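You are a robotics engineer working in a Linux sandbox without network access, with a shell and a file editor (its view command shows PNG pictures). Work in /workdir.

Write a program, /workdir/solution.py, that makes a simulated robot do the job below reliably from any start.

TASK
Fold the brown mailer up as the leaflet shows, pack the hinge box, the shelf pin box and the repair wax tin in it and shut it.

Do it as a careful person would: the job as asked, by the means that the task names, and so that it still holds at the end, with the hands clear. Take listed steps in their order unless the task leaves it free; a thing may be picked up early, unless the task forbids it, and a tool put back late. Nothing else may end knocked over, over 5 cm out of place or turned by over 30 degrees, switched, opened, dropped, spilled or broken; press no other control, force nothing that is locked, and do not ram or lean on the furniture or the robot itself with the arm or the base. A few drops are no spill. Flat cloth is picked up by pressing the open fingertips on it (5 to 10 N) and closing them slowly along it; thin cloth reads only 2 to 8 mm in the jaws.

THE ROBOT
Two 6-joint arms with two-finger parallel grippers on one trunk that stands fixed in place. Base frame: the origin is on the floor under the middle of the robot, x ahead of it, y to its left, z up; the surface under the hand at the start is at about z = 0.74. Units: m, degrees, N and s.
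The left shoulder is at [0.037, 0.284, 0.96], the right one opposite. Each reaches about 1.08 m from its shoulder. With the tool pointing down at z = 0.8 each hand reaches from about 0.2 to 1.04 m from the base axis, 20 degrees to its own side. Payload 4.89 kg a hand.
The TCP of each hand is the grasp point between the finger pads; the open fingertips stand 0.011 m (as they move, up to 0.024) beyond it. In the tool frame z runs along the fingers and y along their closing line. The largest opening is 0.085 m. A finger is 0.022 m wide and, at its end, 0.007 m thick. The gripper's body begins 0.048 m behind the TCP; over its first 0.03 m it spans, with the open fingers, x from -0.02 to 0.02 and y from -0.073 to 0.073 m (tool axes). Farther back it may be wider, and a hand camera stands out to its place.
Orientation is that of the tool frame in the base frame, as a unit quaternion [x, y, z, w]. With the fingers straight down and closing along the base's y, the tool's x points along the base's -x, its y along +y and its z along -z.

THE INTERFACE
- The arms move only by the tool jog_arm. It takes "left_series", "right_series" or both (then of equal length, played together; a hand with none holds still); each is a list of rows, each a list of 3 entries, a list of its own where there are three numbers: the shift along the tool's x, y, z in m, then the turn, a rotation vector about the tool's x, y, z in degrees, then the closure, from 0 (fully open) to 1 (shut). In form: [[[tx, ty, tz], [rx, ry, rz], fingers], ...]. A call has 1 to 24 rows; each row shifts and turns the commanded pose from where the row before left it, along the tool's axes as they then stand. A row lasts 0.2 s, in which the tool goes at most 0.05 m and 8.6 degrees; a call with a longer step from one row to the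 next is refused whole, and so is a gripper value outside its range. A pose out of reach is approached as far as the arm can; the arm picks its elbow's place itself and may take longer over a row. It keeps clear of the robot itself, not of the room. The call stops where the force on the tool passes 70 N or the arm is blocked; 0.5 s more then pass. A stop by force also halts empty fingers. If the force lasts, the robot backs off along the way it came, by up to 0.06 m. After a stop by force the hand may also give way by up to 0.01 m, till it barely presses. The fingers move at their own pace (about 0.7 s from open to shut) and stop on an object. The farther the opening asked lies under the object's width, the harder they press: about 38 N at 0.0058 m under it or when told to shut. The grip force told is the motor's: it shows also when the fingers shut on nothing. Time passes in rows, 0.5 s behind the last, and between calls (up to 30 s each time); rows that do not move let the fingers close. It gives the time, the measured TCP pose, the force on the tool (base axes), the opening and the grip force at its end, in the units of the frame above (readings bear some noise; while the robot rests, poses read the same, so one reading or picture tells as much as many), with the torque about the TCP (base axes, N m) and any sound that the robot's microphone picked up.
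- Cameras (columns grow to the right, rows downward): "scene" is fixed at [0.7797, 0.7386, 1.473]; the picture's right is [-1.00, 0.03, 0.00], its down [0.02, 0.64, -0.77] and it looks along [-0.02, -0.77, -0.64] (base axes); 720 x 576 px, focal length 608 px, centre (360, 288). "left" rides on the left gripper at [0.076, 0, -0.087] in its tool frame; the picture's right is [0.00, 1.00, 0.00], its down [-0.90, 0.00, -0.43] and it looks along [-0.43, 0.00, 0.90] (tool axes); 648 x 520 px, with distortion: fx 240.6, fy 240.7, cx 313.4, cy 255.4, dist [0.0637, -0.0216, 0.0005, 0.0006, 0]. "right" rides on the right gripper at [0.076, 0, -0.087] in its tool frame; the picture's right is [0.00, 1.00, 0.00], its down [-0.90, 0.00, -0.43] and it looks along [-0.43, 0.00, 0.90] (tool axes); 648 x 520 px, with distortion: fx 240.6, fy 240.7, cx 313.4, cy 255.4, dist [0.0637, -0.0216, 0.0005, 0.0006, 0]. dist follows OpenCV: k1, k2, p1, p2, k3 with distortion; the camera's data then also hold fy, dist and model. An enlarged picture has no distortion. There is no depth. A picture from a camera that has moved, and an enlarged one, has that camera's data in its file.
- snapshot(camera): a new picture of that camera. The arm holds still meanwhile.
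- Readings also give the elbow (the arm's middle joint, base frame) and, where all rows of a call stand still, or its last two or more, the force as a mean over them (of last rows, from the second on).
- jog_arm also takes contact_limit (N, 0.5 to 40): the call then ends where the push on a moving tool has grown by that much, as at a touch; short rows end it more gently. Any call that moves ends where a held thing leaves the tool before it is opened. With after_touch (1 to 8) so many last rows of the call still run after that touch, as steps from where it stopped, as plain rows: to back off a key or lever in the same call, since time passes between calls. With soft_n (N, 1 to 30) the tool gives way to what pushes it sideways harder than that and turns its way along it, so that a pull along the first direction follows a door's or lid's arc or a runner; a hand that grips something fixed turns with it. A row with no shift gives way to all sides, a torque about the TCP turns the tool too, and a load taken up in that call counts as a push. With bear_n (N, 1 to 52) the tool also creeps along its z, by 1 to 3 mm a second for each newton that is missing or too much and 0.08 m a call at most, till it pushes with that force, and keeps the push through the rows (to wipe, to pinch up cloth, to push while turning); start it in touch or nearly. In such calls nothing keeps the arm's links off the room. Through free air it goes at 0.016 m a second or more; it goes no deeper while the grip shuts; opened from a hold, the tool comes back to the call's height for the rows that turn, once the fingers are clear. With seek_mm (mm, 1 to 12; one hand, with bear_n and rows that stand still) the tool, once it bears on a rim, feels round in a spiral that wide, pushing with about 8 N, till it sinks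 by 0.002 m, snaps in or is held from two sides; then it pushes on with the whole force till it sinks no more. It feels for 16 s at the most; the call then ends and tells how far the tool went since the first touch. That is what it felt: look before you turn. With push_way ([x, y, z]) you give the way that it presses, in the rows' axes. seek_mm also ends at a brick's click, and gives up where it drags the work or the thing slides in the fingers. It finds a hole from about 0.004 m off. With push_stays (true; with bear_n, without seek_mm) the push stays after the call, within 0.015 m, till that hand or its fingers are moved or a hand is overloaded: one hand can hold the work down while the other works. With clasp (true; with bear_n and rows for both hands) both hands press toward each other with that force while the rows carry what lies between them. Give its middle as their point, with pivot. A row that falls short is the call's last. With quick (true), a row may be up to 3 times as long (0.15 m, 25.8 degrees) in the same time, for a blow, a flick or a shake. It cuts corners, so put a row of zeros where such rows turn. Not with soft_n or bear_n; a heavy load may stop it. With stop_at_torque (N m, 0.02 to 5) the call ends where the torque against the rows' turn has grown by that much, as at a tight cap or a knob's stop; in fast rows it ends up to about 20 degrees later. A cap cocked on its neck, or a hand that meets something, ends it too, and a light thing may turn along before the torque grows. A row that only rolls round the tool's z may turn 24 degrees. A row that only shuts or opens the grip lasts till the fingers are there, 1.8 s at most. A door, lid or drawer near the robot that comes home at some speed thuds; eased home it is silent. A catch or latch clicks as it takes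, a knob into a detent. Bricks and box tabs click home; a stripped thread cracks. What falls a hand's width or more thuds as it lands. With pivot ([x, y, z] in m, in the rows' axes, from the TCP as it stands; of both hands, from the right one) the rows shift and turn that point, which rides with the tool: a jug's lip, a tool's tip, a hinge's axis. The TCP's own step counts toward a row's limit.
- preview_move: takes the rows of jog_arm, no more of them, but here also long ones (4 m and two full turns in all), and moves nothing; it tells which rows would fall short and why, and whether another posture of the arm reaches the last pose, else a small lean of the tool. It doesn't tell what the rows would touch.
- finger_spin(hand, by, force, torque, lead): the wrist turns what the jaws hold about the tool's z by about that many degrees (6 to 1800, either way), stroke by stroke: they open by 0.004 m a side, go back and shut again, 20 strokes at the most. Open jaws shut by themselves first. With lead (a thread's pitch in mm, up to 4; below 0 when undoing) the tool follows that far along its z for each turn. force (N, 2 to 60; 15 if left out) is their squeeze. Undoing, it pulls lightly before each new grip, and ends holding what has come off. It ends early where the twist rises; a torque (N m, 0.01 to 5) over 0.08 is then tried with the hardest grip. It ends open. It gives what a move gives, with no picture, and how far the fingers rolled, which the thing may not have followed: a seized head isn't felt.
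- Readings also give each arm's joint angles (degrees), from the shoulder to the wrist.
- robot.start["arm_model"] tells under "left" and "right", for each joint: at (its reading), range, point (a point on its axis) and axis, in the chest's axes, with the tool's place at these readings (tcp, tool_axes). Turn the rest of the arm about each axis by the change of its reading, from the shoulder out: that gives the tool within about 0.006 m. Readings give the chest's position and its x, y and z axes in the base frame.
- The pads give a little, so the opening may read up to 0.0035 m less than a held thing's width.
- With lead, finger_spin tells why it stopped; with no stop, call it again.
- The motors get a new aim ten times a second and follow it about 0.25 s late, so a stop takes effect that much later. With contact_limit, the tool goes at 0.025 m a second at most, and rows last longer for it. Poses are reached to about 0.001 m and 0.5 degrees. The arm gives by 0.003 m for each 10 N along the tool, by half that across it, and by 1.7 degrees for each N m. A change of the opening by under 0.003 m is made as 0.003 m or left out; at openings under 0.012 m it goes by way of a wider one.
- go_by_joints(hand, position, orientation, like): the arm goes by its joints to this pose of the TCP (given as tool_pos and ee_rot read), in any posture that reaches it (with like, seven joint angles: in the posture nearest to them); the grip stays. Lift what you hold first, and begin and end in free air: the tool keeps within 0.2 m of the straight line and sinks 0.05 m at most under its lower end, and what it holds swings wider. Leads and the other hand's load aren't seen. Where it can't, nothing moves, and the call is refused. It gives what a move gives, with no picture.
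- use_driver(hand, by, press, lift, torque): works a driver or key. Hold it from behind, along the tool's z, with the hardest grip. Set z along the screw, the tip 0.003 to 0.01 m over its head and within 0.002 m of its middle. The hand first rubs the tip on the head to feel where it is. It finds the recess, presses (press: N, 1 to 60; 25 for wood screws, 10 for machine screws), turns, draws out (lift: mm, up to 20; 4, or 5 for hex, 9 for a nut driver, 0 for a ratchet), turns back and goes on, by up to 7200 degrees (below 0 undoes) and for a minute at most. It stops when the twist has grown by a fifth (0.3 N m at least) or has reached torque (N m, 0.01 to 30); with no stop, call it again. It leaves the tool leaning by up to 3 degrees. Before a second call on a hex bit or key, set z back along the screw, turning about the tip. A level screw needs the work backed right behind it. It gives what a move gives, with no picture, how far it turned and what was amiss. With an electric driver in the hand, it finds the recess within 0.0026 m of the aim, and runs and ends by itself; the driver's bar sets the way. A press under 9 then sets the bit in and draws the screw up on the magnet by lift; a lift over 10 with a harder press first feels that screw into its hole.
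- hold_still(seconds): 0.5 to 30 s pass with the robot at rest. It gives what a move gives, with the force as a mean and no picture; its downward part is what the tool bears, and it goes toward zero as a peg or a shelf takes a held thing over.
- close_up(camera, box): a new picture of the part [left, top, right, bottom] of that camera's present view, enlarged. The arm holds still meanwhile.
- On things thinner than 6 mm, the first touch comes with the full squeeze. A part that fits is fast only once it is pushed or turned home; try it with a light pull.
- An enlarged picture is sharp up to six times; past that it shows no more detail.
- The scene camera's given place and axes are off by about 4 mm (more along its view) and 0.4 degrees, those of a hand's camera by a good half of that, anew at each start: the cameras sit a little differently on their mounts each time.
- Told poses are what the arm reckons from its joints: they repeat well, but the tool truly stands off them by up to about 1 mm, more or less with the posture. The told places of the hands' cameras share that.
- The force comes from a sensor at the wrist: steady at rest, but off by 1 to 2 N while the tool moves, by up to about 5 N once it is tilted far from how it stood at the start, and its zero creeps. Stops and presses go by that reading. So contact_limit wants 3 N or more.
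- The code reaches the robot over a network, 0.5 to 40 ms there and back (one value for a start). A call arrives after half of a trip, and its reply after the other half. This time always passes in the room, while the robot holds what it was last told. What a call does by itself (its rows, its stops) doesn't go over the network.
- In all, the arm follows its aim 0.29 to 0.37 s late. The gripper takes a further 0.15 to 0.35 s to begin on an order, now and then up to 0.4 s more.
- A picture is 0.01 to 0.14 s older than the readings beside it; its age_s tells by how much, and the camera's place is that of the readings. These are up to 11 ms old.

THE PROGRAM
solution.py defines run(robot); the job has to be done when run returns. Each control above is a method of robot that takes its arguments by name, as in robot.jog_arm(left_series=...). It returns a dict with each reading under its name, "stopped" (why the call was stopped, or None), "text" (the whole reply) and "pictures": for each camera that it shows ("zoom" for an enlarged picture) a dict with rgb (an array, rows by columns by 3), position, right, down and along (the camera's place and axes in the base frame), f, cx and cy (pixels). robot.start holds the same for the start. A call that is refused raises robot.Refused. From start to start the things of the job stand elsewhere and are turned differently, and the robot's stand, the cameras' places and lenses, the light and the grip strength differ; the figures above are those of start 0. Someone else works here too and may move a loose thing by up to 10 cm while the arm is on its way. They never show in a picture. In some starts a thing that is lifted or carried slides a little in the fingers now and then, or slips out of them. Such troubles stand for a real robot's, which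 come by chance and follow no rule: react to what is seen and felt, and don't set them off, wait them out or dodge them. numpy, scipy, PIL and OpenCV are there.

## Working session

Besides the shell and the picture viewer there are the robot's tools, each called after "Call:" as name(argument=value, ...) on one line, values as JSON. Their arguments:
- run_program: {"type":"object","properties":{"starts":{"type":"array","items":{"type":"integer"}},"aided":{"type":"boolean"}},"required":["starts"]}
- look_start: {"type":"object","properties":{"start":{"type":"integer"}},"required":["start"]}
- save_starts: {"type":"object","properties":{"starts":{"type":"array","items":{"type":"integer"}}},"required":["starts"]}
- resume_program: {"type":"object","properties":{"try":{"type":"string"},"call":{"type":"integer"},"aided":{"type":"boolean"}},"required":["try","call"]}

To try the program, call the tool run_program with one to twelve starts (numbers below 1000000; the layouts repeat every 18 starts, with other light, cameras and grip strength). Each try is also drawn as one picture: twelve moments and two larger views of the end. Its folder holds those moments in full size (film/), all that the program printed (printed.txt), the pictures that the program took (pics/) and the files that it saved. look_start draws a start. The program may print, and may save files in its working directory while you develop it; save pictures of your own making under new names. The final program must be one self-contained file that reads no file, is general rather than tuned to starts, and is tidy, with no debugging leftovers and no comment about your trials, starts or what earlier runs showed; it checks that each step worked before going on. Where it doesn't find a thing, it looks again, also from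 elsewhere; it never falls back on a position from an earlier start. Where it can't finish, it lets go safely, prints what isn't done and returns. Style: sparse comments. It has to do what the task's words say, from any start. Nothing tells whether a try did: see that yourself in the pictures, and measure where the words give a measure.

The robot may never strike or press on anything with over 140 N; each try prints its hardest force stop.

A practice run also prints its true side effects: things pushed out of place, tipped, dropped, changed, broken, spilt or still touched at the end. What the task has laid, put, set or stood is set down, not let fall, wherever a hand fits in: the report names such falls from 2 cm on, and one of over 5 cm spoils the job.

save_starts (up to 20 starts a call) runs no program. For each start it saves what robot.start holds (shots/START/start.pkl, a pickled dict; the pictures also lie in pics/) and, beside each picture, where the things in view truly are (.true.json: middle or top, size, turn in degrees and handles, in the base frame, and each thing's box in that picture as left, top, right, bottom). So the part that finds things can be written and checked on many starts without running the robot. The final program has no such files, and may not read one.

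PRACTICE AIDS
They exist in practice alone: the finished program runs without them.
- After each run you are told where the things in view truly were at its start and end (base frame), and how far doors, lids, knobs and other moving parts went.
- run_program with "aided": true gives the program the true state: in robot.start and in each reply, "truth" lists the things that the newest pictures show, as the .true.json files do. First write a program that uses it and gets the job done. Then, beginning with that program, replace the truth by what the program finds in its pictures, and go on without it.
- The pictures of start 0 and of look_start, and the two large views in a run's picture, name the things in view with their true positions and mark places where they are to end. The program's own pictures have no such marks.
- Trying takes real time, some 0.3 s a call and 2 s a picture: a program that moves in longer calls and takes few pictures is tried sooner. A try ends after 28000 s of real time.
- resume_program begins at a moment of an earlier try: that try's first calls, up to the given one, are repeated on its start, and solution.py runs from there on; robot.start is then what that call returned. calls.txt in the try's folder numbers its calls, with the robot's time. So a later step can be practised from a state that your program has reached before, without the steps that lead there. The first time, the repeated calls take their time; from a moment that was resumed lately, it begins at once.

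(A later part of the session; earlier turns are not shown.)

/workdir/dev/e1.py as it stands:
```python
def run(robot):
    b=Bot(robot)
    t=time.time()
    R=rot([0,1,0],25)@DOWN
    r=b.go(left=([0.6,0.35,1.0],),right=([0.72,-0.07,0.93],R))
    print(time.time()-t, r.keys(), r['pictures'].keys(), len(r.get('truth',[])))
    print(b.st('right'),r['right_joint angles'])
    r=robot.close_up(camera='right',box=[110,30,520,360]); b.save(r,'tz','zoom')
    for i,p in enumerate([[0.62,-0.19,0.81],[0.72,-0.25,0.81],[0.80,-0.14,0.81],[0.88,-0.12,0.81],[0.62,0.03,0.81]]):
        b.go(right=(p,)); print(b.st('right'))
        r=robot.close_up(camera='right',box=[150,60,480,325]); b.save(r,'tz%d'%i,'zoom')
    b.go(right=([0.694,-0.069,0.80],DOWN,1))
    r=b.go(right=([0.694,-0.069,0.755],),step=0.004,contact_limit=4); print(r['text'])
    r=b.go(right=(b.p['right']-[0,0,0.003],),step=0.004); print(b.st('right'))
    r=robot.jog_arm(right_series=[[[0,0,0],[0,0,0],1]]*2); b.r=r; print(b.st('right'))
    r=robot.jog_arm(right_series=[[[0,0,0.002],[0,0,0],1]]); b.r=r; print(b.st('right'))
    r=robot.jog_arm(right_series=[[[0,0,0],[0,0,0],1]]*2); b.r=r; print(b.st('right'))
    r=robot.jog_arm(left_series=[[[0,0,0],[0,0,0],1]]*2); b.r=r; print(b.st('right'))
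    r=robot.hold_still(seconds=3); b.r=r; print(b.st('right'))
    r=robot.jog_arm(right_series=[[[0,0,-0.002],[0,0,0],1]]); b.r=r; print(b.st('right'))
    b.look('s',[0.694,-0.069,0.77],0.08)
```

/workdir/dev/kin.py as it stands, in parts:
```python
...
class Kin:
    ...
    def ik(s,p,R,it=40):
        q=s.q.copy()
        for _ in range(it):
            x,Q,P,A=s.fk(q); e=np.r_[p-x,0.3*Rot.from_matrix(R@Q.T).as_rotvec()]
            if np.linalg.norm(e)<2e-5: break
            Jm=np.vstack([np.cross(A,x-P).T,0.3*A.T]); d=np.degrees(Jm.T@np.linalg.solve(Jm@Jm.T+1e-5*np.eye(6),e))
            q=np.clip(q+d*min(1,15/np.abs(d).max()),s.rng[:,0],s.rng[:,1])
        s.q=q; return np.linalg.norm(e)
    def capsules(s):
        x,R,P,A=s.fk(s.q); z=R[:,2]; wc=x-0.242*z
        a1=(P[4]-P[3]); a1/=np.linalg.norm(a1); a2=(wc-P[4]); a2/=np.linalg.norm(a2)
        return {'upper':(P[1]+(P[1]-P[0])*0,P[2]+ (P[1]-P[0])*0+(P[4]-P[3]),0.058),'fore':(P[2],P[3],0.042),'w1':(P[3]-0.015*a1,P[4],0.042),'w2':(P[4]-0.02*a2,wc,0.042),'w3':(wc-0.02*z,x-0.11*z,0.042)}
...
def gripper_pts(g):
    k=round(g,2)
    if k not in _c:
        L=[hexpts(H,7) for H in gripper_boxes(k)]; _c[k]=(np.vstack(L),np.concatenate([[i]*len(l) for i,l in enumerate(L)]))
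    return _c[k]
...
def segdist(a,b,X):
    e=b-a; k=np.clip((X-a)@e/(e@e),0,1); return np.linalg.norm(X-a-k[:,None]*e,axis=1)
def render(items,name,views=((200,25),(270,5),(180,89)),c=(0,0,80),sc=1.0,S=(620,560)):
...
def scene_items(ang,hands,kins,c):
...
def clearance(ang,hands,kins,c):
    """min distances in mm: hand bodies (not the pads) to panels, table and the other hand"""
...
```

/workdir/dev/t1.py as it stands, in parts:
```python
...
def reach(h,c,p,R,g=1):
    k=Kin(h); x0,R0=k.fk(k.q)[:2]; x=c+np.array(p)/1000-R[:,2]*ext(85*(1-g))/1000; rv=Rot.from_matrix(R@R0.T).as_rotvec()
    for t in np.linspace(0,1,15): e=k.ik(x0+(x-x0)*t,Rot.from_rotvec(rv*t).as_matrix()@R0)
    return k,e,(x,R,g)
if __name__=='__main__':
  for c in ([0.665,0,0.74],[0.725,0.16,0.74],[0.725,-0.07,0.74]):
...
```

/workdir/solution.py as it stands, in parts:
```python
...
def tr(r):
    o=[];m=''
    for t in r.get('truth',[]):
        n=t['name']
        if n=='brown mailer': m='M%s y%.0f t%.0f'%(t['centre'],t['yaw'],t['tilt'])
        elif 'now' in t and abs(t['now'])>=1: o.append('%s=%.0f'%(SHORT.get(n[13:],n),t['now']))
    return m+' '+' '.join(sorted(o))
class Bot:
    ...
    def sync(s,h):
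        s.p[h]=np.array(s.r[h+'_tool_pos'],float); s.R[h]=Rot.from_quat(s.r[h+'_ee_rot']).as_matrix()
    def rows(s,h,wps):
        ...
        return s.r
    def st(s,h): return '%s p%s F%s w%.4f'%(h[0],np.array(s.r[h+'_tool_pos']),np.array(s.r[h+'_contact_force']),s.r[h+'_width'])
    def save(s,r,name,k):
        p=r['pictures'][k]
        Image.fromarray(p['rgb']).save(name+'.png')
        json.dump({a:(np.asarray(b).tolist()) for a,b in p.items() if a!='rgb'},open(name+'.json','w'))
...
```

View /tmp/m.png

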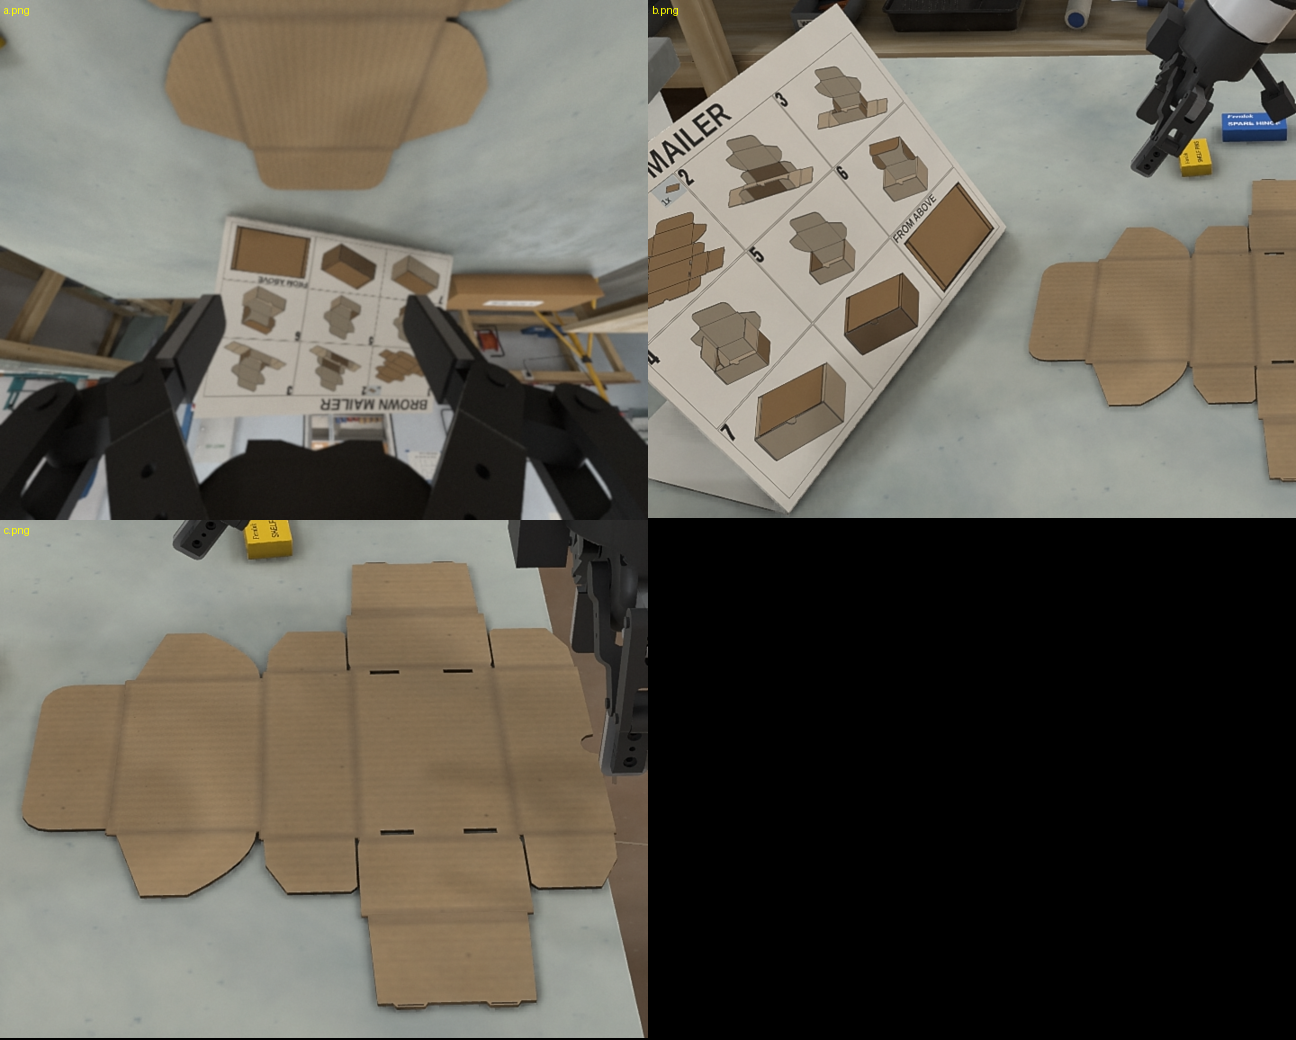

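```bash
mkdir -p /workdir/dev/old && cd /workdir/dev && mv e?.py old/ && cat > core.py <<'E'
import numpy as np
from scipy.spatial.transform import Rotation

LEFT, RIGHT = 1, -1
NAME = {LEFT: "left", RIGHT: "right"}
TABLE = 740.0
X, Y, Z = np.eye(3)


class Trouble(Exception):
    pass


def unit(v):
    v = np.asarray(v, float)
    return v / np.linalg.norm(v)


def rot(axis, deg):
    return Rotation.from_rotvec(unit(axis) * np.radians(deg)).as_matrix()


def sin(deg):
    return np.sin(np.radians(deg))


def cos(deg):
    return np.cos(np.radians(deg))


def tool(azimuth, tilt, camera):
    """Tool axes: the wrist leans by tilt toward azimuth, the camera stands toward camera."""
    z = -np.array([sin(tilt) * cos(azimuth), sin(tilt) * sin(azimuth), cos(tilt)])
    x = unit(camera - z * (z @ camera))
    return np.column_stack([x, np.cross(z, x), z])


def reach_of_tips(gap):
    """How far the fingertips stand beyond the TCP at this opening."""
    return 11 + (np.sqrt(57.15 ** 2 - (gap / 2 - 4.9) ** 2) - 43.0) * 13 / 13.9


def half_tip(R, normal):
    return 11 * abs(normal @ R[:, 0]) + 6.5 * abs(normal @ R[:, 1])


class Pose:
    """Middle of the fingertips (mm, z from the table), tool axes and opening (mm)."""

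    def __init__(self, tip, R, gap=0.0):
        self.tip, self.R, self.gap = np.asarray(tip, float), R, float(gap)

    @property
    def tcp(self):
        return self.tip - reach_of_tips(self.gap) * self.R[:, 2]

    def shifted(self, by):
        return Pose(self.tip + by, self.R, self.gap)

    def opened(self, gap):
        return Pose(self.tcp + reach_of_tips(gap) * self.R[:, 2], self.R, gap)

    def turn_to(self, other):
        return Rotation.from_matrix(self.R.T @ other.R).as_rotvec()

    def toward(self, other, part):
        R = self.R @ Rotation.from_rotvec(self.turn_to(other) * part).as_matrix()
        return Pose(self.tip + (other.tip - self.tip) * part, R, self.gap + (other.gap - self.gap) * part)


class Frame:
    """Mailer axes: u toward the lid, v to the left, w up. Side -1 mirrors them left to right."""

    def __init__(self, x, y, yaw):
        self.origin, self.yaw, self.R = np.array([x, y, 0.0]), yaw, rot(Z, yaw)

    def point(self, p, side=LEFT):
        return self.origin + self.R @ (np.asarray(p, float) * [1, side, 1])

    def pose(self, side, tip, R, gap=0.0):
        flip = np.diag([1, side, 1])
        return Pose(self.point(tip, side), self.R @ flip @ R @ flip, gap)

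    def against(self, side, point, normal, R, gap=0.0):
        normal = unit(normal)
        return self.pose(side, point + normal * half_tip(R, normal), R, gap)

    def local(self, p):
        return self.R.T @ (p - self.origin)


class Arms:
    def __init__(self, robot):
        self.robot, self.last, self.at = robot, robot.start, {}
        for side in NAME:
            width = self.width(side)
            self.at[side] = self.measured(side, 0 if width < 5 else min(width, 85))

    def width(self, side):
        return 1000 * self.last[NAME[side] + "_width"]

    def force(self, side):
        return np.array(self.last[NAME[side] + "_contact_force"])

    def measured(self, side, gap=None):
        gap = self.at[side].gap if gap is None else gap
        R = Rotation.from_quat(self.last[NAME[side] + "_ee_rot"]).as_matrix()
        tcp = 1000 * np.array(self.last[NAME[side] + "_tool_pos"]) - TABLE * Z
        return Pose(tcp + reach_of_tips(gap) * R[:, 2], R, gap)

    def path(self, plan, step, turn):
        now = {side: self.at[side] for side in plan}
        path = []
        for i in range(max(map(len, plan.values()))):
            goal = {side: way[min(i, len(way) - 1)] for side, way in plan.items()}
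            n = 1
            for side in plan:
                a, b = now[side], goal[side]
                angle = np.linalg.norm(a.turn_to(b))
                n = max(n, np.linalg.norm(b.tip - a.tip) / step, np.degrees(angle) / turn,
                        (np.linalg.norm(b.tip - a.tip) + 24 * angle + abs(b.gap - a.gap) / 3) / 49)
            n = int(np.ceil(n - 1e-6))
            path += [{side: now[side].toward(goal[side], (k + 1) / n) for side in plan} for k in range(n)]
            now = goal
        return path

    def move(self, plan, step=45, turn=8, **options):
        """Runs {side: pose or poses}; returns why the robot stopped early, or None."""
        plan = {side: way if isinstance(way, list) else [way] for side, way in plan.items()}
        path = self.path(plan, step, turn)
        for first in range(0, len(path), 24):
            series = {}
            for side in plan:
                rows = series[NAME[side] + "_series"] = []
                for knot in path[first:first + 24]:
                    a, b = self.at[side], knot[side]
                    rows.append([(a.R.T @ (b.tcp - a.tcp) / 1000).tolist(), np.degrees(a.turn_to(b)).tolist(),
                                 float(np.clip(1 - b.gap / 85, 0, 1))])
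                    self.at[side] = b
            self.last = self.robot.jog_arm(**series, **options)
            stopped = self.last["stopped"]
            for side in plan:
                off = np.linalg.norm(self.measured(side).tip - self.at[side].tip)
                if stopped or off > 12:
                    print("   !", NAME[side], stopped, round(off, 1))
                if stopped or "bear_n" in options or off > 12:
                    self.at[side] = self.measured(side)
            if stopped:
                return stopped

    def bear(self, side, newtons, rows=6):
        """Presses straight down and keeps pressing while the other hand works."""
        at = self.at[side]
        return self.move({side: [at] * rows}, bear_n=newtons, push_stays=True, push_way=(at.R.T @ -Z).tolist())

    def wait(self, seconds):
        self.last = self.robot.hold_still(seconds=seconds)
E
cat > dbg.py <<'E'
import json
from PIL import Image
np.set_printoptions(precision=1,suppress=True,linewidth=200)
SHORT={'left inner wall':'Li','left wall top':'Lt','left outer wall':'Lo','left front ear':'Lfe','left back ear':'Lbe','front wall':'F','right inner wall':'Ri','right wall top':'Rt','right outer wall':'Ro','right front ear':'Rfe','right back ear':'Rbe','back wall':'B','lid':'lid','left lid wing':'Lw','right lid wing':'Rw','tuck flap':'T'}
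KNOWN={}
def tr(A):
    o=[];m=''
    for t in A.last.get('truth',[]):
        n=t['name']; KNOWN[n]=t
        if n=='brown mailer': m='M(%.0f,%.0f,%.0f) y%.0f t%.0f'%(*(np.array(t['centre'])*1000-[0,0,741]),t['yaw']+90,t['tilt'])
        elif 'now' in t and abs(t['now'])>=1.5: o.append('%s=%.0f'%(SHORT.get(n[13:],n),t['now']))
    return m+' '+' '.join(sorted(o))
def say(A,tag,M=None):
    s=tag+': '+tr(A)+' |'
    for side in NAME:
        s+=' %sF%s'%(NAME[side][0],np.round(A.force(side)).astype(int))
        if A.width(side)>1 and A.width(side)<84: s+='w%.1f'%A.width(side)
    t=A.last.get('text','')
    for k in ('click','thud','crack','snap'):
        if k in t: s+=' <%s>'%k
    print(s)
def truthframe(A):
    tr(A); t=KNOWN['brown mailer']; return Frame(t['centre'][0]*1000,t['centre'][1]*1000,t['yaw']+90)
def savepic(p,name):
    Image.fromarray(p['rgb']).save(name+'.png')
    json.dump({a:(np.asarray(b).tolist()) for a,b in p.items() if a!='rgb'},open(name+'.json','w'))
SCENE=dict(position=np.array([0.7797,0.7386,1.473]),right=np.array([-0.9996,0.0266,0.0]),down=np.array([0.0169,0.6357,-0.7717]),along=np.array([-0.0206,-0.7715,-0.6359]),f=607.7,cx=360,cy=288)
def shot(A,name,c=None,half=200,cam='scene'):
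    if getattr(A.robot,'mock',0): A.robot.mark(name); return
    if cam=='scene':
        P=A.robot.start.get('pictures',{}).get('scene') or SCENE
        d=(np.asarray(c)+TABLE*Z)/1000-P['position']; z=d@P['along']
        x=P['cx']+P['f']*(d@P['right'])/z; y=P['cy']+P['f']*(d@P['down'])/z; w=P['f']*half/1000/z
        A.last=A.robot.close_up(camera='scene',box=[int(max(0,x-w)),int(max(0,y-w*.8)),int(min(720,x+w)),int(min(576,y+w*.8))]); savepic(A.last['pictures']['zoom'],name)
    else:
        A.last=A.robot.snapshot(camera=cam); savepic(A.last['pictures'][cam],name)
    say(A,'['+name+']')
E
cat > b.sh <<'E'
#!/bin/bash
cd /workdir/dev; cat core.py dbg.py "$@" > ../solution.py; python3 -m py_compile ../solution.py
E
cat > mock.py <<'E'
import sys,pickle,importlib.util,numpy as np
from scipy.spatial.transform import Rotation as Rot
from scipy.spatial import cKDTree
from kin import *
class Mock:
    mock=1
    class Refused(Exception): pass
    def __init__(s,c,edge,start=0,verbose=True):
        d=pickle.load(open(f'/workdir/shots/{start}/start.pkl','rb')); s.k={h:Kin(h) for h in('left','right')}; s.c=list(c); s.edge=edge
        s.p={h:np.array(d[h+'_tool_pos'],float) for h in s.k}; s.R={h:Rot.from_quat(d[h+'_ee_rot']).as_matrix() for h in s.k}; s.g={h:0. for h in s.k}
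        for h in s.k: s.k[h].ik(s.p[h],s.R[h],200)
        s.n=0; s.rows=0; s.start=s.reply(); s.reset(); s.log=[]; s.verbose=verbose
    def reset(s): s.w=dict(ik=0,hands=999,table=999,fore=999,lim=999,dq=0); s.at={}
    def reply(s):
        r=dict(stopped=None,text='',pictures={},t=s.rows*.2,truth=[dict(name='brown mailer',centre=[s.c[0]/1000,s.c[1]/1000,0.741],yaw=s.c[2]-90,tilt=0)])
        for h in s.k: r.update({h+'_tool_pos':s.p[h],h+'_ee_rot':Rot.from_matrix(s.R[h]).as_quat(),h+'_contact_force':np.zeros(3),h+'_moment':np.zeros(3),h+'_width':0.085*(1-s.g[h]),h+'_grip_force':0,h+'_joint angles':np.insert(s.k[h].q,2,0)})
        return r
    def upd(s,k,v,lo,note=''):
        if (v<s.w[k]) if lo else (v>s.w[k]): s.w[k]=v; s.at[k]='%d%s'%(s.n,note)
    def check(s):
        pts={};caps={}
        for h,k in s.k.items():
            X,idx=gripper_pts(round(s.g[h],1)); X=X@s.R[h].T/1000+s.p[h]; pts[h]=X; caps[h]=k.capsules(); B=X[~np.isin(idx,(0,5,1,6))]
            dist=lambda P:np.hypot(np.maximum(s.edge/1000-P[:,0],0),np.maximum(P[:,2]-0.74,0))
            s.upd('table',dist(B).min()*1000,1,h[0])
            for n,(a,b,r) in caps[h].items(): s.upd('table',(dist(np.linspace(a,b,6)).min()-r)*1000,1,h[0]+n)
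            s.upd('fore',(segdist(*caps[h]['fore'][:2],X).min()-0.042)*1000,1,h[0])
            m=np.minimum(k.q-k.rng[:,0],k.rng[:,1]-k.q); s.upd('lim',m.min(),1,h[0]+'j%d'%m.argmin())
        s.upd('hands',cKDTree(pts['left']).query(pts['right'][::3])[0].min()*1000,1,'gg')
        for h,o in(('left','right'),('right','left')):
            for n,(a,b,r) in caps[h].items():
                s.upd('hands',(segdist(a,b,pts[o]).min()-r)*1000,1,h[0]+n+'-g')
                if h=='left':
                    for n2,(a2,b2,r2) in caps[o].items(): s.upd('hands',(segdist(a,b,np.linspace(a2,b2,10)).min()-r-r2)*1000,1,n+'-'+n2)
    def jog_arm(s,left_series=None,right_series=None,**kw):
        s.n+=1; S={h:w for h,w in(('left',left_series),('right',right_series)) if w}
        N=len(next(iter(S.values()))); assert N<=24
        for i in range(N):
            s.rows+=1
            for h,w in S.items():
                t,r,g=w[i]; assert np.linalg.norm(t)<=0.05 and (np.linalg.norm(r)<=8.6),(t,r)
                s.p[h]=s.p[h]+s.R[h]@t; s.R[h]=s.R[h]@Rot.from_rotvec(np.radians(r)).as_matrix(); s.g[h]=g
                q=s.k[h].q.copy(); s.upd('ik',s.k[h].ik(s.p[h],s.R[h])*1000,0,h[0]); s.upd('dq',np.abs(s.k[h].q-q).max(),0,h[0])
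            if i%2==1 or i==N-1: s.check()
        return s.reply()
    def hold_still(s,seconds): s.n+=1; return s.reply()
    def mark(s,name):
        w=s.w; bad=w['ik']>1 or w['hands']<15 or w['table']<8 or w['fore']<10 or w['lim']<2 or w['dq']>25
        if s.verbose or bad: sys.stderr.write(('BAD ' if bad else '    ')+'%-12s'%name+' '.join('%s %.0f(%s)'%(k,v,s.at.get(k,'')) for k,v in w.items())+'\n')
        s.log.append((name,{h:(s.p[h].copy(),s.R[h].copy(),s.g[h],s.k[h].q.copy()) for h in s.k})); s.reset()
def load():
    sp=importlib.util.spec_from_file_location('sol','/workdir/solution.py'); m=importlib.util.module_from_spec(sp); sp.loader.exec_module(m); return m
def draw(R,name,ang,out='/tmp/m.png',**kw):
    st=dict(R.log)[name]
    for h in R.k: R.k[h].q=st[h][3]
    hands={h:st[h][:3] for h in R.k}; c=np.array([R.c[0]/1000,R.c[1]/1000,0.74])
    cl=clearance(ang,hands,R.k,c); print(name,{k:round(v) for k,v in cl.items() if v<10})
    if out: render(scene_items(ang,hands,R.k,c),out,**kw)
if __name__=='__main__':
    import io,contextlib
    m=load(); m.say=lambda *a,**k:None
    for edge,y in ([(583,-69)] if len(sys.argv)<2 else [(575,-60),(635,-60),(575,160),(635,160)]):
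        sys.stderr.write('--- edge %d y %d\n'%(edge,y)); m.EDGE=edge
        R=Mock((edge+50,y,0),edge,verbose=len(sys.argv)<2); m.run(R); R.mark('end'); sys.stderr.write('calls %d rows %d\n'%(R.n,R.rows))
E
cat > f1.py <<'E'
EDGE=583
def lift(A,side,dz=40): A.move({side:A.measured(side).shifted(dz*Z)})
def wall_pose(M,side,sign,angle,r,v,R,clear=0):
    """Tip on the outer face of the back (sign 1) or front (sign -1) wall."""
    along=np.array([sign*cos(angle),0,sin(angle)]); normal=np.array([sign*sin(angle),0,-cos(angle)])
    return M.against(side,np.array([sign*54,v,1.5])+r*along+(1.5+clear)*normal,normal,R)
def back_wall(A,M,P=RIGHT):
    H=-P
    Rh=tool(180,68,-Z); Rp=tool(75,60,Z)
    A.move({H:[M.pose(H,(-105,30,90),Rh),M.against(H,(-105,20,12),Z,Rh)],P:[M.pose(P,(262,110,150),Rp),M.pose(P,(262,110,16),Rp)]})
    A.move({H:M.against(H,(-105,20,-10),Z,Rh)},step=4); say(A,'seesaw')
    A.move({P:M.pose(P,(255,55,16),Rp)},step=20); shot(A,'a1',M.point((80,0,30)),260)
    A.move({H:[M.against(H,(-105,20,25),Z,Rh),M.against(H,(-22,20,25),Z,Rh),M.against(H,(-22,20,5),Z,Rh)]},step=12)
    A.bear(H,30); say(A,'held')
    def arc(a): return M.pose(P,(54+200*cos(a),55,200*sin(a)),Rp)
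    A.move({P:[arc(a) for a in range(10,61,5)]}); say(A,'60')
    A.move({P:[arc(a) for a in range(65,121,5)]}); shot(A,'a2',M.point((0,0,100)),260)
    Rq=tool(40,30,-Y)
    A.move({P:[wall_pose(M,P,1,125,170,30,Rq),wall_pose(M,P,1,125,55,20,Rq)]},step=15); say(A,'slid')
    for a in (135,141,147):
        A.move({P:wall_pose(M,P,1,a,55,20,Rq)},step=3); say(A,str(a))
    shot(A,'a3',M.point((0,0,60)),220)
    A.wait(20); say(A,'waited')
    A.move({P:[wall_pose(M,P,1,125,55,20,Rq)]},step=5)
    A.move({P:[wall_pose(M,P,1,100,55,60,tool(60,55,Z)),wall_pose(M,P,1,75,55,100,tool(60,55,Z)),M.pose(P,(120,220,120),tool(90,40,-Y))]},step=15)
    A.move({H:[A.measured(H).shifted(15*Z),M.pose(H,(-120,120,90),tool(150,45,-X))]}); shot(A,'a4',M.point((0,0,60)),220)
def run(robot):
    A=Arms(robot); M=truthframe(A)
    R=tool(0,0,-X)
    d=EDGE+50-M.origin[0]
    if abs(d)>3:
        A.move({s:[M.pose(s,(30,130,60),tool(90,15,-X)),M.against(s,(30,130,5),Z,tool(90,15,-X))] for s in NAME})
        A.move({s:A.at[s].shifted(-7*Z) for s in NAME},step=2); say(A,'down')
        A.move({s:A.at[s].shifted((d-3)*X) for s in NAME},step=8)
        A.move({s:A.at[s].shifted(50*Z) for s in NAME},step=15); say(A,'slid')
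        M=truthframe(A)
    shot(A,'a0',M.point((80,0,30)),260)
    back_wall(A,M)
E
./b.sh f1.py; time python3 mock.py; python3 mock.py all
```

```text
--- edge 583 y -69
    a0          ik 0() hands 999() table 999() fore 999() lim 999() dq 0()
    a1          ik 0(1l) hands 175(1w3-upper) table 22(1r) fore 50(1l) lim 13(1rj2) dq 10(1l)
    a2          ik 0(6r) hands 103(7gg) table 20(4l) fore 50(4l) lim 25(4rj2) dq 4(7r)
    a3          ik 0(8r) hands 38(11gg) table 20(8l) fore 58(8l) lim 41(8lj4) dq 10(8r)
    a4          ik 0(14r) hands 45(13gg) table 20(13l) fore 58(13l) lim 28(15lj2) dq 11(14r)
    end         ik 0() hands 999() table 999() fore 999() lim 999() dq 0()
calls 15 rows 121

real	0m1.805s
user	0m1.691s
sys	0m0.115s
--- edge 575 y -60
calls 15 rows 121
--- edge 635 y -60
BAD a1          ik 803(1r) hands 177(3w3-upper) table -42(1rfore) fore 56(1l) lim 0(1rj2) dq 91(1r)
BAD a2          ik 837(6r) hands 103(7gg) table -42(4rfore) fore 56(4l) lim 0(4rj1) dq 3(6r)
BAD a3          ik 870(8r) hands 38(11gg) table -42(8rfore) fore 64(8l) lim 0(8rj1) dq 12(8r)
BAD a4          ik 923(14r) hands 45(13gg) table -42(13rfore) fore 64(13l) lim 0(13rj1) dq 10(14r)
calls 15 rows 121
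--- edge 575 y 160
BAD a1          ik 48(1r) hands 286(3rupper-g) table -42(3rw3) fore 62(2l) lim 0(1rj2) dq 14(1r)
BAD a2          ik 76(6r) hands 103(7gg) table -42(4rw3) fore 65(4l) lim 0(4rj2) dq 10(6r)
calls 15 rows 123
--- edge 635 y 160
BAD a1          ik 450(3r) hands 295(3rupper-g) table -42(1rfore) fore 83(2l) lim 0(1rj2) dq 19(1r)
BAD a2          ik 400(6r) hands 103(7gg) table -42(4rw2) fore 85(4l) lim 0(6rj2) dq 14(6r)
calls 15 rows 124
```

```bash
cd /workdir/dev && python3 - <<'E'
s=open('f1.py').read()
s=s.replace("Rp=tool(75,60,Z)","Rp=tool(100,45,Z)").replace("M.pose(P,(262,110,150),Rp),M.pose(P,(262,110,16),Rp)","M.pose(P,(250,105,120),Rp),M.pose(P,(250,105,14),Rp)").replace("M.pose(P,(255,55,16),Rp)","M.pose(P,(250,65,14),Rp)")
s=s.replace("54+200*cos(a),55,200*sin(a)","54+197*cos(a),65,197*sin(a)").replace("    back_wall(A,M)\n","    back_wall(A,M,LEFT if M.origin[1]>0 else RIGHT)\n")
open('f1.py','w').write(s)
s=open('mock.py').read()
s=s.replace("[(575,-60),(635,-60),(575,160),(635,160)]","[(575,-60),(635,-60),(635,1),(575,160),(635,160)]")
open('mock.py','w').write(s)
E
./b.sh f1.py; python3 mock.py; python3 mock.py all
```

```text
--- edge 583 y -69
    a0          ik 0() hands 999() table 999() fore 999() lim 999() dq 0()
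    a1          ik 0(2l) hands 189(1w3-upper) table 30(1r) fore 50(1l) lim 35(2lj4) dq 11(1r)
    a2          ik 0(6r) hands 108(7gg) table 20(4l) fore 50(4l) lim 35(4lj4) dq 3(7r)
    a3          ik 0(8r) hands 38(11gg) table 20(8l) fore 58(8l) lim 41(8lj4) dq 10(8r)
    a4          ik 0(14r) hands 45(13gg) table 20(13l) fore 58(13l) lim 28(15lj2) dq 11(14r)
    end         ik 0() hands 999() table 999() fore 999() lim 999() dq 0()
calls 15 rows 121
--- edge 575 y -60
calls 15 rows 121
--- edge 635 y -60
calls 15 rows 121
--- edge 635 y 1
calls 15 rows 121
--- edge 575 y 160
calls 15 rows 122
--- edge 635 y 160
calls 15 rows 121
```

Call:
run_program(starts=[0], aided=true)

```text
start 0: the program crashed; ended at 8 s after 4 calls; force stops 0; side effects: none; picture: runs/012_start0/film.png
truly, at the start (base frame, m): brown mailer middle [0.694, -0.069, 0.741], turned -90.0 degrees; hinge box middle [0.736, -0.416, 0.749], turned -179.0 degrees; brown mailer inside top [0.698, -0.069, 0.743], turned -90.0 degrees; shelf pin box middle [0.815, -0.347, 0.748], turned -83.0 degrees; repair wax tin middle [0.722, 0.277, 0.748], turned -57.0 degrees; brown mailer left inner wall middle [0.695, 0.131, 0.741], turned to 0.0 degrees (shut 90.0, open 0.0); brown mailer left wall top middle [0.695, 0.095, 0.741], turned to 0.0 degrees (shut 90.0, open 0.0); brown mailer left outer wall middle [0.695, 0.058, 0.741], turned to -0.0 degrees (shut 90.0, open 0.0); brown mailer left front ear middle [0.608, 0.045, 0.741], turned to -0.0 degrees (shut 90.0, open 0.0); brown mailer left back ear middle [0.781, 0.045, 0.741], turned to 0.0 degrees (shut 90.0, open 0.0); brown mailer front wall middle [0.607, -0.069, 0.741], turned to -0.0 degrees (shut 90.0, open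 0.0); brown mailer right inner wall middle [0.694, -0.269, 0.741], turned to 0.0 degrees (shut 90.0, open 0.0); brown mailer left lid wing middle [0.868, 0.038, 0.741], turned to 0.0 degrees (shut 90.0, open 0.0); brown mailer right wall top middle [0.694, -0.233, 0.741], turned to 0.0 degrees (shut 90.0, open 0.0); brown mailer back wall middle [0.782, -0.069, 0.741], turned to -0.0 degrees (shut 90.0, open 0.0); brown mailer right outer wall middle [0.694, -0.196, 0.741], turned to -0.0 degrees (shut 90.0, open 0.0)
truly, at the end (base frame, m): brown mailer middle [0.639, -0.069, 0.742], turned -90.0 degrees; hinge box middle [0.736, -0.416, 0.749], turned -179.0 degrees; brown mailer inside top [0.643, -0.069, 0.743], turned -90.0 degrees; shelf pin box middle [0.815, -0.347, 0.748], turned -83.0 degrees; repair wax tin middle [0.722, 0.277, 0.748], turned -57.0 degrees; brown mailer right outer wall middle [0.638, -0.196, 0.741], turned to -0.0 degrees (shut 90.0, open 0.0); brown mailer left outer wall middle [0.639, 0.058, 0.741], turned to -0.0 degrees (shut 90.0, open 0.0); brown mailer left wall top middle [0.639, 0.095, 0.742], turned to 0.1 degrees (shut 90.0, open 0.0); brown mailer right wall top middle [0.638, -0.233, 0.742], turned to 0.1 degrees (shut 90.0, open 0.0); brown mailer left inner wall middle [0.639, 0.131, 0.742], turned to -0.0 degrees (shut 90.0, open 0.0); brown mailer right inner wall middle [0.638, -0.269, 0.742], turned to -0.0 degrees (shut 90.0, open 0.0); brown mailer right back ear middle [0.725, -0.183, 0.742], turned to 0.0 degrees (shut 90.0, open 0.0); brown mailer left back ear middle [0.725, 0.044, 0.742], turned to 0.0 degrees (shut 90.0, open 0.0); brown mailer left front ear middle [0.553, 0.045, 0.742], turned to 0.0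 degrees (shut 90.0, open 0.0); brown mailer right front ear middle [0.552, -0.183, 0.742], turned to 0.0 degrees (shut 90.0, open 0.0); brown mailer back wall middle [0.726, -0.07, 0.741], turned to -0.0 degrees (shut 90.0, open 0.0)
truly, parts that move: brown mailer left inner wall turns from 90 (shut) to 0 (open) degrees: 0 at the start, 0 to 0 on the way, -0 at the end; brown mailer left wall top turns from 90 (shut) to 0 (open) degrees: 0 at the start, 0 to 0.1 on the way, 0.1 at the end; brown mailer left outer wall turns from 90 (shut) to 0 (open) degrees: -0 at the start, -0 to -0 on the way, -0 at the end; brown mailer left front ear turns from 90 (shut) to 0 (open) degrees: -0 at the start, -0 to -0 on the way, 0 at the end; brown mailer left back ear turns from 90 (shut) to 0 (open) degrees: 0 at the start, 0 to 0 on the way, 0 at the end; brown mailer front wall turns from 90 (shut) to 0 (open) degrees: -0 at the start, -0 to -0 on the way, -0 at the end; brown mailer right inner wall turns from 90 (shut) to 0 (open) degrees: 0 at the start, 0 to 0 on the way, -0 at the end; brown mailer left lid wing turns from 90 (shut) to 0 (open) degrees: 0 at the start, 0 to 0 on the way, 0 at the end
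down: M(694,-69,1) y0 t0  | lF[-2  0  7] rF[-1  0  8]
slid: M(639,-69,1) y0 t0  | lF[ 0  0 -1] rF[0 1 0]
Traceback (most recent call last):
  File "solution.py", line 231, in run
    shot(A,'a0',M.point((80,0,30)),260)
    ~~~~^^^^^^^^^^^^^^^^^^^^^^^^^^^^^^^
  File "solution.py", line 186, in shot
    if getattr(A.robot,'mock',0): A.robot.mark(name); return
                                  ~~~~~~~~~~~~^^^^^^
TypeError: Robot.__getattr__.<locals>.call() takes 0 positional arguments but 1 was given
```

```bash
cd /workdir/dev && sed -i "s/getattr(A.robot,'mock',0)/type(A.robot).__name__=='Mock'/" dbg.py && sed -i 's/edge+50/edge+30/' mock.py && cat > f1.py <<'E'
EDGE=583
def wall_pose(M,side,sign,angle,r,v,R,clear=0):
    """Tip on the outer face of the back (sign 1) or front (sign -1) wall."""
    along=np.array([sign*cos(angle),0,sin(angle)]); normal=np.array([sign*sin(angle),0,-cos(angle)])
    return M.against(side,np.array([sign*54,v,1.5])+r*along+(1.5+clear)*normal,normal,R)
def back_wall(A,M,P):
    H=-P
    Rh=tool(180,68,-Z); Rp=tool(100,45,Z)
    A.move({H:[M.pose(H,(-105,30,90),Rh),M.against(H,(-105,20,12),Z,Rh)],P:[M.pose(P,(250,105,120),Rp),M.pose(P,(250,105,14),Rp)]})
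    A.move({H:M.against(H,(-105,20,-15),Z,Rh)},step=5); say(A,'seesaw')
    A.move({P:M.pose(P,(250,65,14),Rp)},step=20); shot(A,'a1',M.point((80,0,30)),260)
    A.move({H:[M.against(H,(-105,20,25),Z,Rh),M.against(H,(-12,20,25),Z,Rh),M.against(H,(-12,20,5),Z,Rh)]},step=12)
    A.bear(H,30); say(A,'held')
    def arc(a): return M.pose(P,(54+197*cos(a),65,197*sin(a)),Rp)
    A.move({P:[arc(a) for a in range(10,61,5)]}); say(A,'60')
    A.move({P:[arc(a) for a in range(65,121,5)]}); shot(A,'a2',M.point((0,0,100)),260)
    Rq=tool(40,30,-Y)
    A.move({P:[wall_pose(M,P,1,125,170,30,Rq),wall_pose(M,P,1,125,55,20,Rq)]},step=15); say(A,'slid')
    for a in (135,141,147):
        A.move({P:wall_pose(M,P,1,a,55,20,Rq)},step=3); say(A,str(a))
    shot(A,'a3',M.point((0,0,60)),220)
    A.wait(20); say(A,'waited')
    A.move({P:[wall_pose(M,P,1,125,55,20,Rq)]},step=5)
    A.move({P:[wall_pose(M,P,1,100,55,60,tool(60,55,Z)),wall_pose(M,P,1,75,55,100,tool(60,55,Z)),M.pose(P,(100,200,120),tool(90,50,Z))]},step=15)
    A.move({H:[A.measured(H).shifted(15*Z),M.pose(H,(-150,40,60),Rh)]}); shot(A,'a4',M.point((0,0,60)),220)
def front_wall(A,M,P):
    H=-P; Rh=tool(92,55,-X)
    def Rp(a): return tool(180,np.interp(a,[60,140],[70,45]),-Z)
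    A.move({H:[M.pose(H,(10,210,120),Rh),M.pose(H,(27,110,50),Rh),M.against(H,(27,70,6),Z,Rh)],P:[M.pose(P,(-150,40,40),Rp(0)),M.pose(P,(-150,40,-25),Rp(0)),M.pose(P,(-110,40,-25),Rp(0))]})
    A.bear(H,30); say(A,'held')
    A.move({P:[wall_pose(M,P,-1,a,55,40,Rp(a)) for a in range(0,136,9)]},step=12); say(A,'135')
    A.move({P:wall_pose(M,P,-1,147,55,40,Rp(147))},step=3); shot(A,'b1',M.point((0,0,60)),220)
    A.wait(20)
    A.move({P:[wall_pose(M,P,-1,a,55,40,Rp(a)) for a in range(140,60,-10)]+[M.pose(P,(-110,60,120),tool(170,30,-X))]},step=20)
    A.move({H:[A.measured(H).shifted(10*Z),M.pose(H,(20,190,110),Rh)]}); shot(A,'b2',M.point((0,0,60)),220)
def hold_floor(A,M,H):
    R=tool(180,6,-X)
    A.move({H:[M.pose(H,(-25,45,130),R),M.pose(H,(-8,30,60),R),M.against(H,(-5,30,6),Z,R)]})
    A.bear(H,25); say(A,'held')
def unhold(A,M,H):
    A.move({H:[A.measured(H).shifted(100*Z),M.pose(H,(-40,200,130),tool(90,45,-X))]})
def ear_pose(M,side,sign,angle,r=33,clear=0):
    along=np.array([-sign*sin(angle),cos(angle),0]); normal=np.array([sign*cos(angle),sin(angle),0])
    R=tool(90+sign*np.interp(angle,[40,140],[0,15]),52,-X)
    return M.against(side,np.array([sign*54,90,19])+r*along+(1.5+clear)*normal,normal,R)
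def ears(A,M,W):
    R=tool(90,52,-X)
    for sign in (-1,1):
        A.move({W:[M.pose(W,(sign*85,185,70),R),M.pose(W,(sign*85,165,22),R),ear_pose(M,W,sign,-30)]})
        for a0,a1 in((-20,60),(70,120),(130,160)):
            A.move({W:[ear_pose(M,W,sign,a) for a in range(a0,a1+1,10)]}); say(A,'ear %d'%a1)
        A.wait(3)
        A.move({W:[ear_pose(M,W,sign,a) for a in range(150,69,-20)]+[M.pose(W,(0,185,70),R)]}); shot(A,'c%d%d'%(W+1,sign+1),M.point((0,0,60)),200)
def outer_wall(A,M,W):
    R=tool(150,70,-Z)
    def at(a):
        normal=np.array([0,sin(a),-cos(a)])
        return M.against(W,np.array([-44,93+52*cos(a),1.5+52*sin(a)])+1.5*normal,normal,R)
    A.move({W:[M.pose(W,(-90,170,70),R),M.pose(W,(-90,170,-25),R),M.pose(W,(-44,145,-25),R)]})
    for a0,a1 in((0,30),(40,60),(65,85)):
        A.move({W:[at(a) for a in np.linspace(a0,a1,5)]},step=8); say(A,'wall %d'%a1)
    A.move({W:[at(60),at(40),M.pose(W,(-100,170,50),R),M.pose(W,(-100,200,150),tool(150,30,-X))]},step=25); shot(A,'d%d'%(W+1),M.point((0,0,60)),200)
def run(robot):
    A=Arms(robot); M=truthframe(A)
    d=EDGE+30-M.origin[0]
    if abs(d)>3:
        A.move({s:[M.pose(s,(30,130,60),tool(90,15,-X)),M.against(s,(30,130,5),Z,tool(90,15,-X))] for s in NAME})
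        A.move({s:A.at[s].shifted(-7*Z) for s in NAME},step=2); say(A,'down')
        A.move({s:A.at[s].shifted((d-6)*X) for s in NAME},step=8)
        A.move({s:A.at[s].shifted(50*Z) for s in NAME},step=15); say(A,'slid')
        M=truthframe(A)
    shot(A,'a0',M.point((80,0,30)),260)
    P=LEFT if M.origin[1]>0 else RIGHT
    back_wall(A,M,P); M=truthframe(A)
    front_wall(A,M,-P); M=truthframe(A)
    hold_floor(A,M,-P); ears(A,M,P); unhold(A,M,-P); M=truthframe(A)
    hold_floor(A,M,P); ears(A,M,-P); outer_wall(A,M,-P); unhold(A,M,P); M=truthframe(A)
    hold_floor(A,M,-P); outer_wall(A,M,P); unhold(A,M,-P); shot(A,'e',M.point((0,0,60)),200)
E
./b.sh f1.py; python3 mock.py; python3 mock.py all
```

```text
--- edge 583 y -69
    a0          ik 0() hands 999() table 999() fore 999() lim 999() dq 0()
    a1          ik 0(1l) hands 183(1w3-upper) table 30(1r) fore 49(2l) lim 33(2lj4) dq 11(1r)
    a2          ik 0(6r) hands 102(7gg) table 28(4l) fore 49(4l) lim 33(4lj4) dq 3(7r)
    a3          ik 0(8r) hands 32(11gg) table 28(8l) fore 57(8l) lim 40(8lj4) dq 10(8r)
    a4          ik 0(14r) hands 39(13gg) table 28(13l) fore 46(15l) lim 31(15lj4) dq 11(14r)
    b1          ik 0(19l) hands 104(19gg) table 12(16r) fore 42(16l) lim 30(16lj4) dq 9(16r)
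    b2          ik 0(21l) hands 110(21gg) table 12(21r) fore 54(21l) lim 37(21lj4) dq 12(21l)
    c00         ik 0(26r) hands 51(28gg) table 22(28r) fore 117(23l) lim 35(25rj2) dq 11(23l)
    c02         ik 0(31r) hands 52(34gg) table 22(34r) fore 123(31l) lim 45(34rj2) dq 8(36r)
    c20         ik 0(38r) hands 52(43gg) table 22(43l) fore 121(38r) lim 36(40lj2) dq 9(38r)
    c22         ik 0(51l) hands 52(49gg) table 22(49l) fore 121(46r) lim 50(51lj2) dq 8(51l)
BAD d2          ik 5(52l) hands 79(55gg) table 32(52l) fore 121(52r) lim 1(52lj3) dq 16(56l)
BAD d0          ik 57(60r) hands 76(63gg) table 32(60r) fore 121(57r) lim 0(60rj3) dq 20(64r)
    e           ik 0(65l) hands 174(65gg) table 110(65l) fore 123(65l) lim 21(65rj2) dq 9(65l)
    end         ik 0() hands 999() table 999() fore 999() lim 999() dq 0()
calls 65 rows 477
--- edge 575 y -60
BAD d2          ik 21(52l) hands 79(55gg) table 32(52l) fore 120(52l) lim 0(52lj3) dq 16(56l)
BAD d0          ik 72(60r) hands 76(63gg) table 32(60r) fore 121(57r) lim 0(60rj3) dq 20(64r)
calls 65 rows 477
--- edge 635 y -60
calls 65 rows 477
--- edge 635 y 1
calls 65 rows 477
--- edge 575 y 160
calls 65 rows 478
--- edge 635 y 160
calls 65 rows 477
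```

```bash
cd /workdir/dev && python3 - <<'E'
from t1 import *
print(Kin('left').rng.T, Kin('right').rng.T)
for c in ([0.605,-0.06,0.74],[0.605,0.16,0.74]):
  c=np.array(c)
  for h,s in(('left',1),('right',-1)):
    for az,t,cam in((150,70,(0,0,-1)),(170,70,(0,0,-1)),(150,60,(0,0,-1)),(135,60,(-1,0,0)),(150,55,(0,0,-1)),(180,65,(0,0,-1))):
        k,e,_=reach(h,c,(-90,s*170,-25),tool(s*az,t,cam)); print(c[1],h,az,t,'%.4f'%e,k.q)
E
```

```text
[[-170.  -95.    2.  -66. -170. -175.]
 [ 170.  112.  164.  273.  170.  175.]] [[-170.  -95.    2.  -66. -170. -175.]
 [ 170.  112.  164.  273.  170.  175.]]
-0.06 left 150 70 0.0209 [ 11.  76. 131. 273.  73.  -7.]
-0.06 left 170 70 0.0000 [ 29.  73. 126. 269. 107.   7.]
-0.06 left 150 60 0.0000 [ 13.  67. 135. 262.  75.  -9.]
-0.06 left 135 60 0.0000 [  3.  66. 137. 255.  54.  39.]
-0.06 left 150 55 0.0000 [ 13.  62. 137. 253.  76. -10.]
-0.06 left 180 65 0.0000 [ 35.  68. 126. 254. 121.  16.]
-0.06 right 150 70 0.0719 [-18.  84. 139. 273.  46. -21.]
-0.06 right 170 70 0.1129 [  3.  82. 137. 273.  84.  -2.]
-0.06 right 150 60 0.0000 [-14.  74. 144. 269.  53. -26.]
-0.06 right 135 60 0.0000 [-22.  68. 145. 248.  37.  14.]
-0.06 right 150 55 0.0000 [-12.  68. 146. 261.  57. -27.]
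-0.06 right 180 65 0.0139 [ 14.  74. 136. 273. 102.   6.]
0.16 left 150 70 0.0000 [-42.  85. 144. 270.  27. -47.]
0.16 left 170 70 0.1900 [-26.  93. 144. 273.  56. -14.]
0.16 left 150 60 0.0000 [-37.  75. 150. 258.  37. -50.]
0.16 left 135 60 0.0000 [-40.  60. 150. 218.  30. -18.]
0.16 left 150 55 0.0000 [-34.  68. 151. 251.  42. -50.]
0.16 left 180 65 0.1327 [-12.  84. 144. 273.  79.  -5.]
0.16 right 150 70 0.0000 [ 29.  72. 122. 263.  89.  -0.]
0.16 right 170 70 0.0000 [ 42.  70. 116. 253. 120.  12.]
0.16 right 150 60 0.0000 [ 29.  64. 126. 249.  89.  -0.]
0.16 right 135 60 0.0000 [ 20.  64. 128. 249.  68.  50.]
0.16 right 150 55 0.0000 [ 29.  60. 127. 242.  89.  -1.]
0.16 right 180 65 0.0000 [ 46.  66. 114. 236. 130.  23.]
```

```bash
cd /workdir/dev && sed -i 's/R=tool(150,70,-Z)/R=tool(150,55,-Z)/; s/M.pose(W,(-90,170,-25),R),M.pose(W,(-44,145,-25),R)/M.pose(W,(-80,160,-30),R),M.pose(W,(-46,145,-30),R)/; s/np.array(\[-44,93/np.array([-46,93/' f1.py && ./b.sh f1.py; python3 mock.py all
```

```text
--- edge 575 y -60
calls 65 rows 473
--- edge 635 y -60
calls 65 rows 473
--- edge 635 y 1
calls 65 rows 473
--- edge 575 y 160
calls 65 rows 474
--- edge 635 y 160
calls 65 rows 473
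```

Call:
run_program(starts=[0], aided=true)

```text
start 0: the program crashed; ended at 8 s after 5 calls; force stops 0; side effects: none; picture: runs/013_start0/film.png
truly, at the start (base frame, m): brown mailer middle [0.694, -0.069, 0.741], turned -90.0 degrees; hinge box middle [0.736, -0.416, 0.749], turned -179.0 degrees; brown mailer inside top [0.698, -0.069, 0.743], turned -90.0 degrees; shelf pin box middle [0.815, -0.347, 0.748], turned -83.0 degrees; repair wax tin middle [0.722, 0.277, 0.748], turned -57.0 degrees; brown mailer left inner wall middle [0.695, 0.131, 0.741], turned to 0.0 degrees (shut 90.0, open 0.0); brown mailer left wall top middle [0.695, 0.095, 0.741], turned to 0.0 degrees (shut 90.0, open 0.0); brown mailer left outer wall middle [0.695, 0.058, 0.741], turned to -0.0 degrees (shut 90.0, open 0.0); brown mailer left front ear middle [0.608, 0.045, 0.741], turned to -0.0 degrees (shut 90.0, open 0.0); brown mailer left back ear middle [0.781, 0.045, 0.741], turned to 0.0 degrees (shut 90.0, open 0.0); brown mailer front wall middle [0.607, -0.069, 0.741], turned to -0.0 degrees (shut 90.0, open 0.0); brown mailer right inner wall middle [0.694, -0.269, 0.741], turned to 0.0 degrees (shut 90.0, open 0.0); brown mailer left lid wing middle [0.868, 0.038, 0.741], turned to 0.0 degrees (shut 90.0, open 0.0); brown mailer right wall top middle [0.694, -0.233, 0.741], turned to 0.0 degrees (shut 90.0, open 0.0); brown mailer back wall middle [0.782, -0.069, 0.741], turned to -0.0 degrees (shut 90.0, open 0.0); brown mailer right outer wall middle [0.694, -0.196, 0.741], turned to -0.0 degrees (shut 90.0, open 0.0)
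truly, at the end (base frame, m): brown mailer middle [0.619, -0.069, 0.742], turned -90.0 degrees; hinge box middle [0.736, -0.416, 0.749], turned -179.0 degrees; brown mailer inside top [0.623, -0.069, 0.743], turned -90.0 degrees; shelf pin box middle [0.815, -0.347, 0.748], turned -83.0 degrees; repair wax tin middle [0.722, 0.277, 0.748], turned -57.0 degrees; brown mailer left outer wall middle [0.62, 0.058, 0.741], turned to -0.0 degrees (shut 90.0, open 0.0); brown mailer right outer wall middle [0.618, -0.196, 0.742], turned to 0.0 degrees (shut 90.0, open 0.0); brown mailer left wall top middle [0.62, 0.095, 0.742], turned to 0.1 degrees (shut 90.0, open 0.0); brown mailer right wall top middle [0.617, -0.233, 0.742], turned to 0.1 degrees (shut 90.0, open 0.0); brown mailer left inner wall middle [0.62, 0.131, 0.742], turned to -0.0 degrees (shut 90.0, open 0.0); brown mailer right inner wall middle [0.617, -0.269, 0.742], turned to -0.0 degrees (shut 90.0, open 0.0); brown mailer right back ear middle [0.704, -0.183, 0.742], turned to 0.0 degrees (shut 90.0, open 0.0); brown mailer left back ear middle [0.706, 0.045, 0.742], turned to 0.0 degrees (shut 90.0, open 0.0); brown mailer left front ear middle [0.534, 0.046, 0.742], turned to 0.0 degrees (shut 90.0, open 0.0); brown mailer right front ear middle [0.532, -0.182, 0.742], turned to 0.0 degrees (shut 90.0, open 0.0); brown mailer back wall middle [0.706, -0.069, 0.741], turned to -0.0 degrees (shut 90.0, open 0.0)
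truly, parts that move: brown mailer left inner wall turns from 90 (shut) to 0 (open) degrees: 0 at the start, 0 to 0 on the way, -0 at the end; brown mailer left wall top turns from 90 (shut) to 0 (open) degrees: 0 at the start, 0 to 0.1 on the way, 0.1 at the end; brown mailer left outer wall turns from 90 (shut) to 0 (open) degrees: -0 at the start, -0 to -0 on the way, -0 at the end; brown mailer left front ear turns from 90 (shut) to 0 (open) degrees: -0 at the start, -0 to -0 on the way, 0 at the end; brown mailer left back ear turns from 90 (shut) to 0 (open) degrees: 0 at the start, 0 to 0 on the way, 0 at the end; brown mailer front wall turns from 90 (shut) to 0 (open) degrees: -0 at the start, -0 to -0 on the way, -0 at the end; brown mailer right inner wall turns from 90 (shut) to 0 (open) degrees: 0 at the start, 0 to 0 on the way, -0 at the end; brown mailer left lid wing turns from 90 (shut) to 0 (open) degrees: 0 at the start, 0 to 0 on the way, 0 at the end
down: M(694,-69,1) y0 t0  | lF[-1 -2  7] rF[-1  0  8]
slid: M(619,-69,1) y0 t0  | lF[ 1  0 -1] rF[0 0 0]
Traceback (most recent call last):
  File "solution.py", line 266, in run
    shot(A,'a0',M.point((80,0,30)),260)
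    ~~~~^^^^^^^^^^^^^^^^^^^^^^^^^^^^^^^
  File "solution.py", line 194, in shot
    say(A,'['+name+']')
    ~~~^^^^^^^^^^^^^^^^
  File "solution.py", line 173, in say
    s+=' %sF%s'%(NAME[side][0],np.round(A.force(side)).astype(int))
                                        ~~~~~~~^^^^^^
  File "solution.py", line 103, in force
    return np.array(self.last[NAME[side] + "_contact_force"])
                    ~~~~~~~~~^^^^^^^^^^^^^^^^^^^^^^^^^^^^^^^
KeyError: 'left_contact_force'
```

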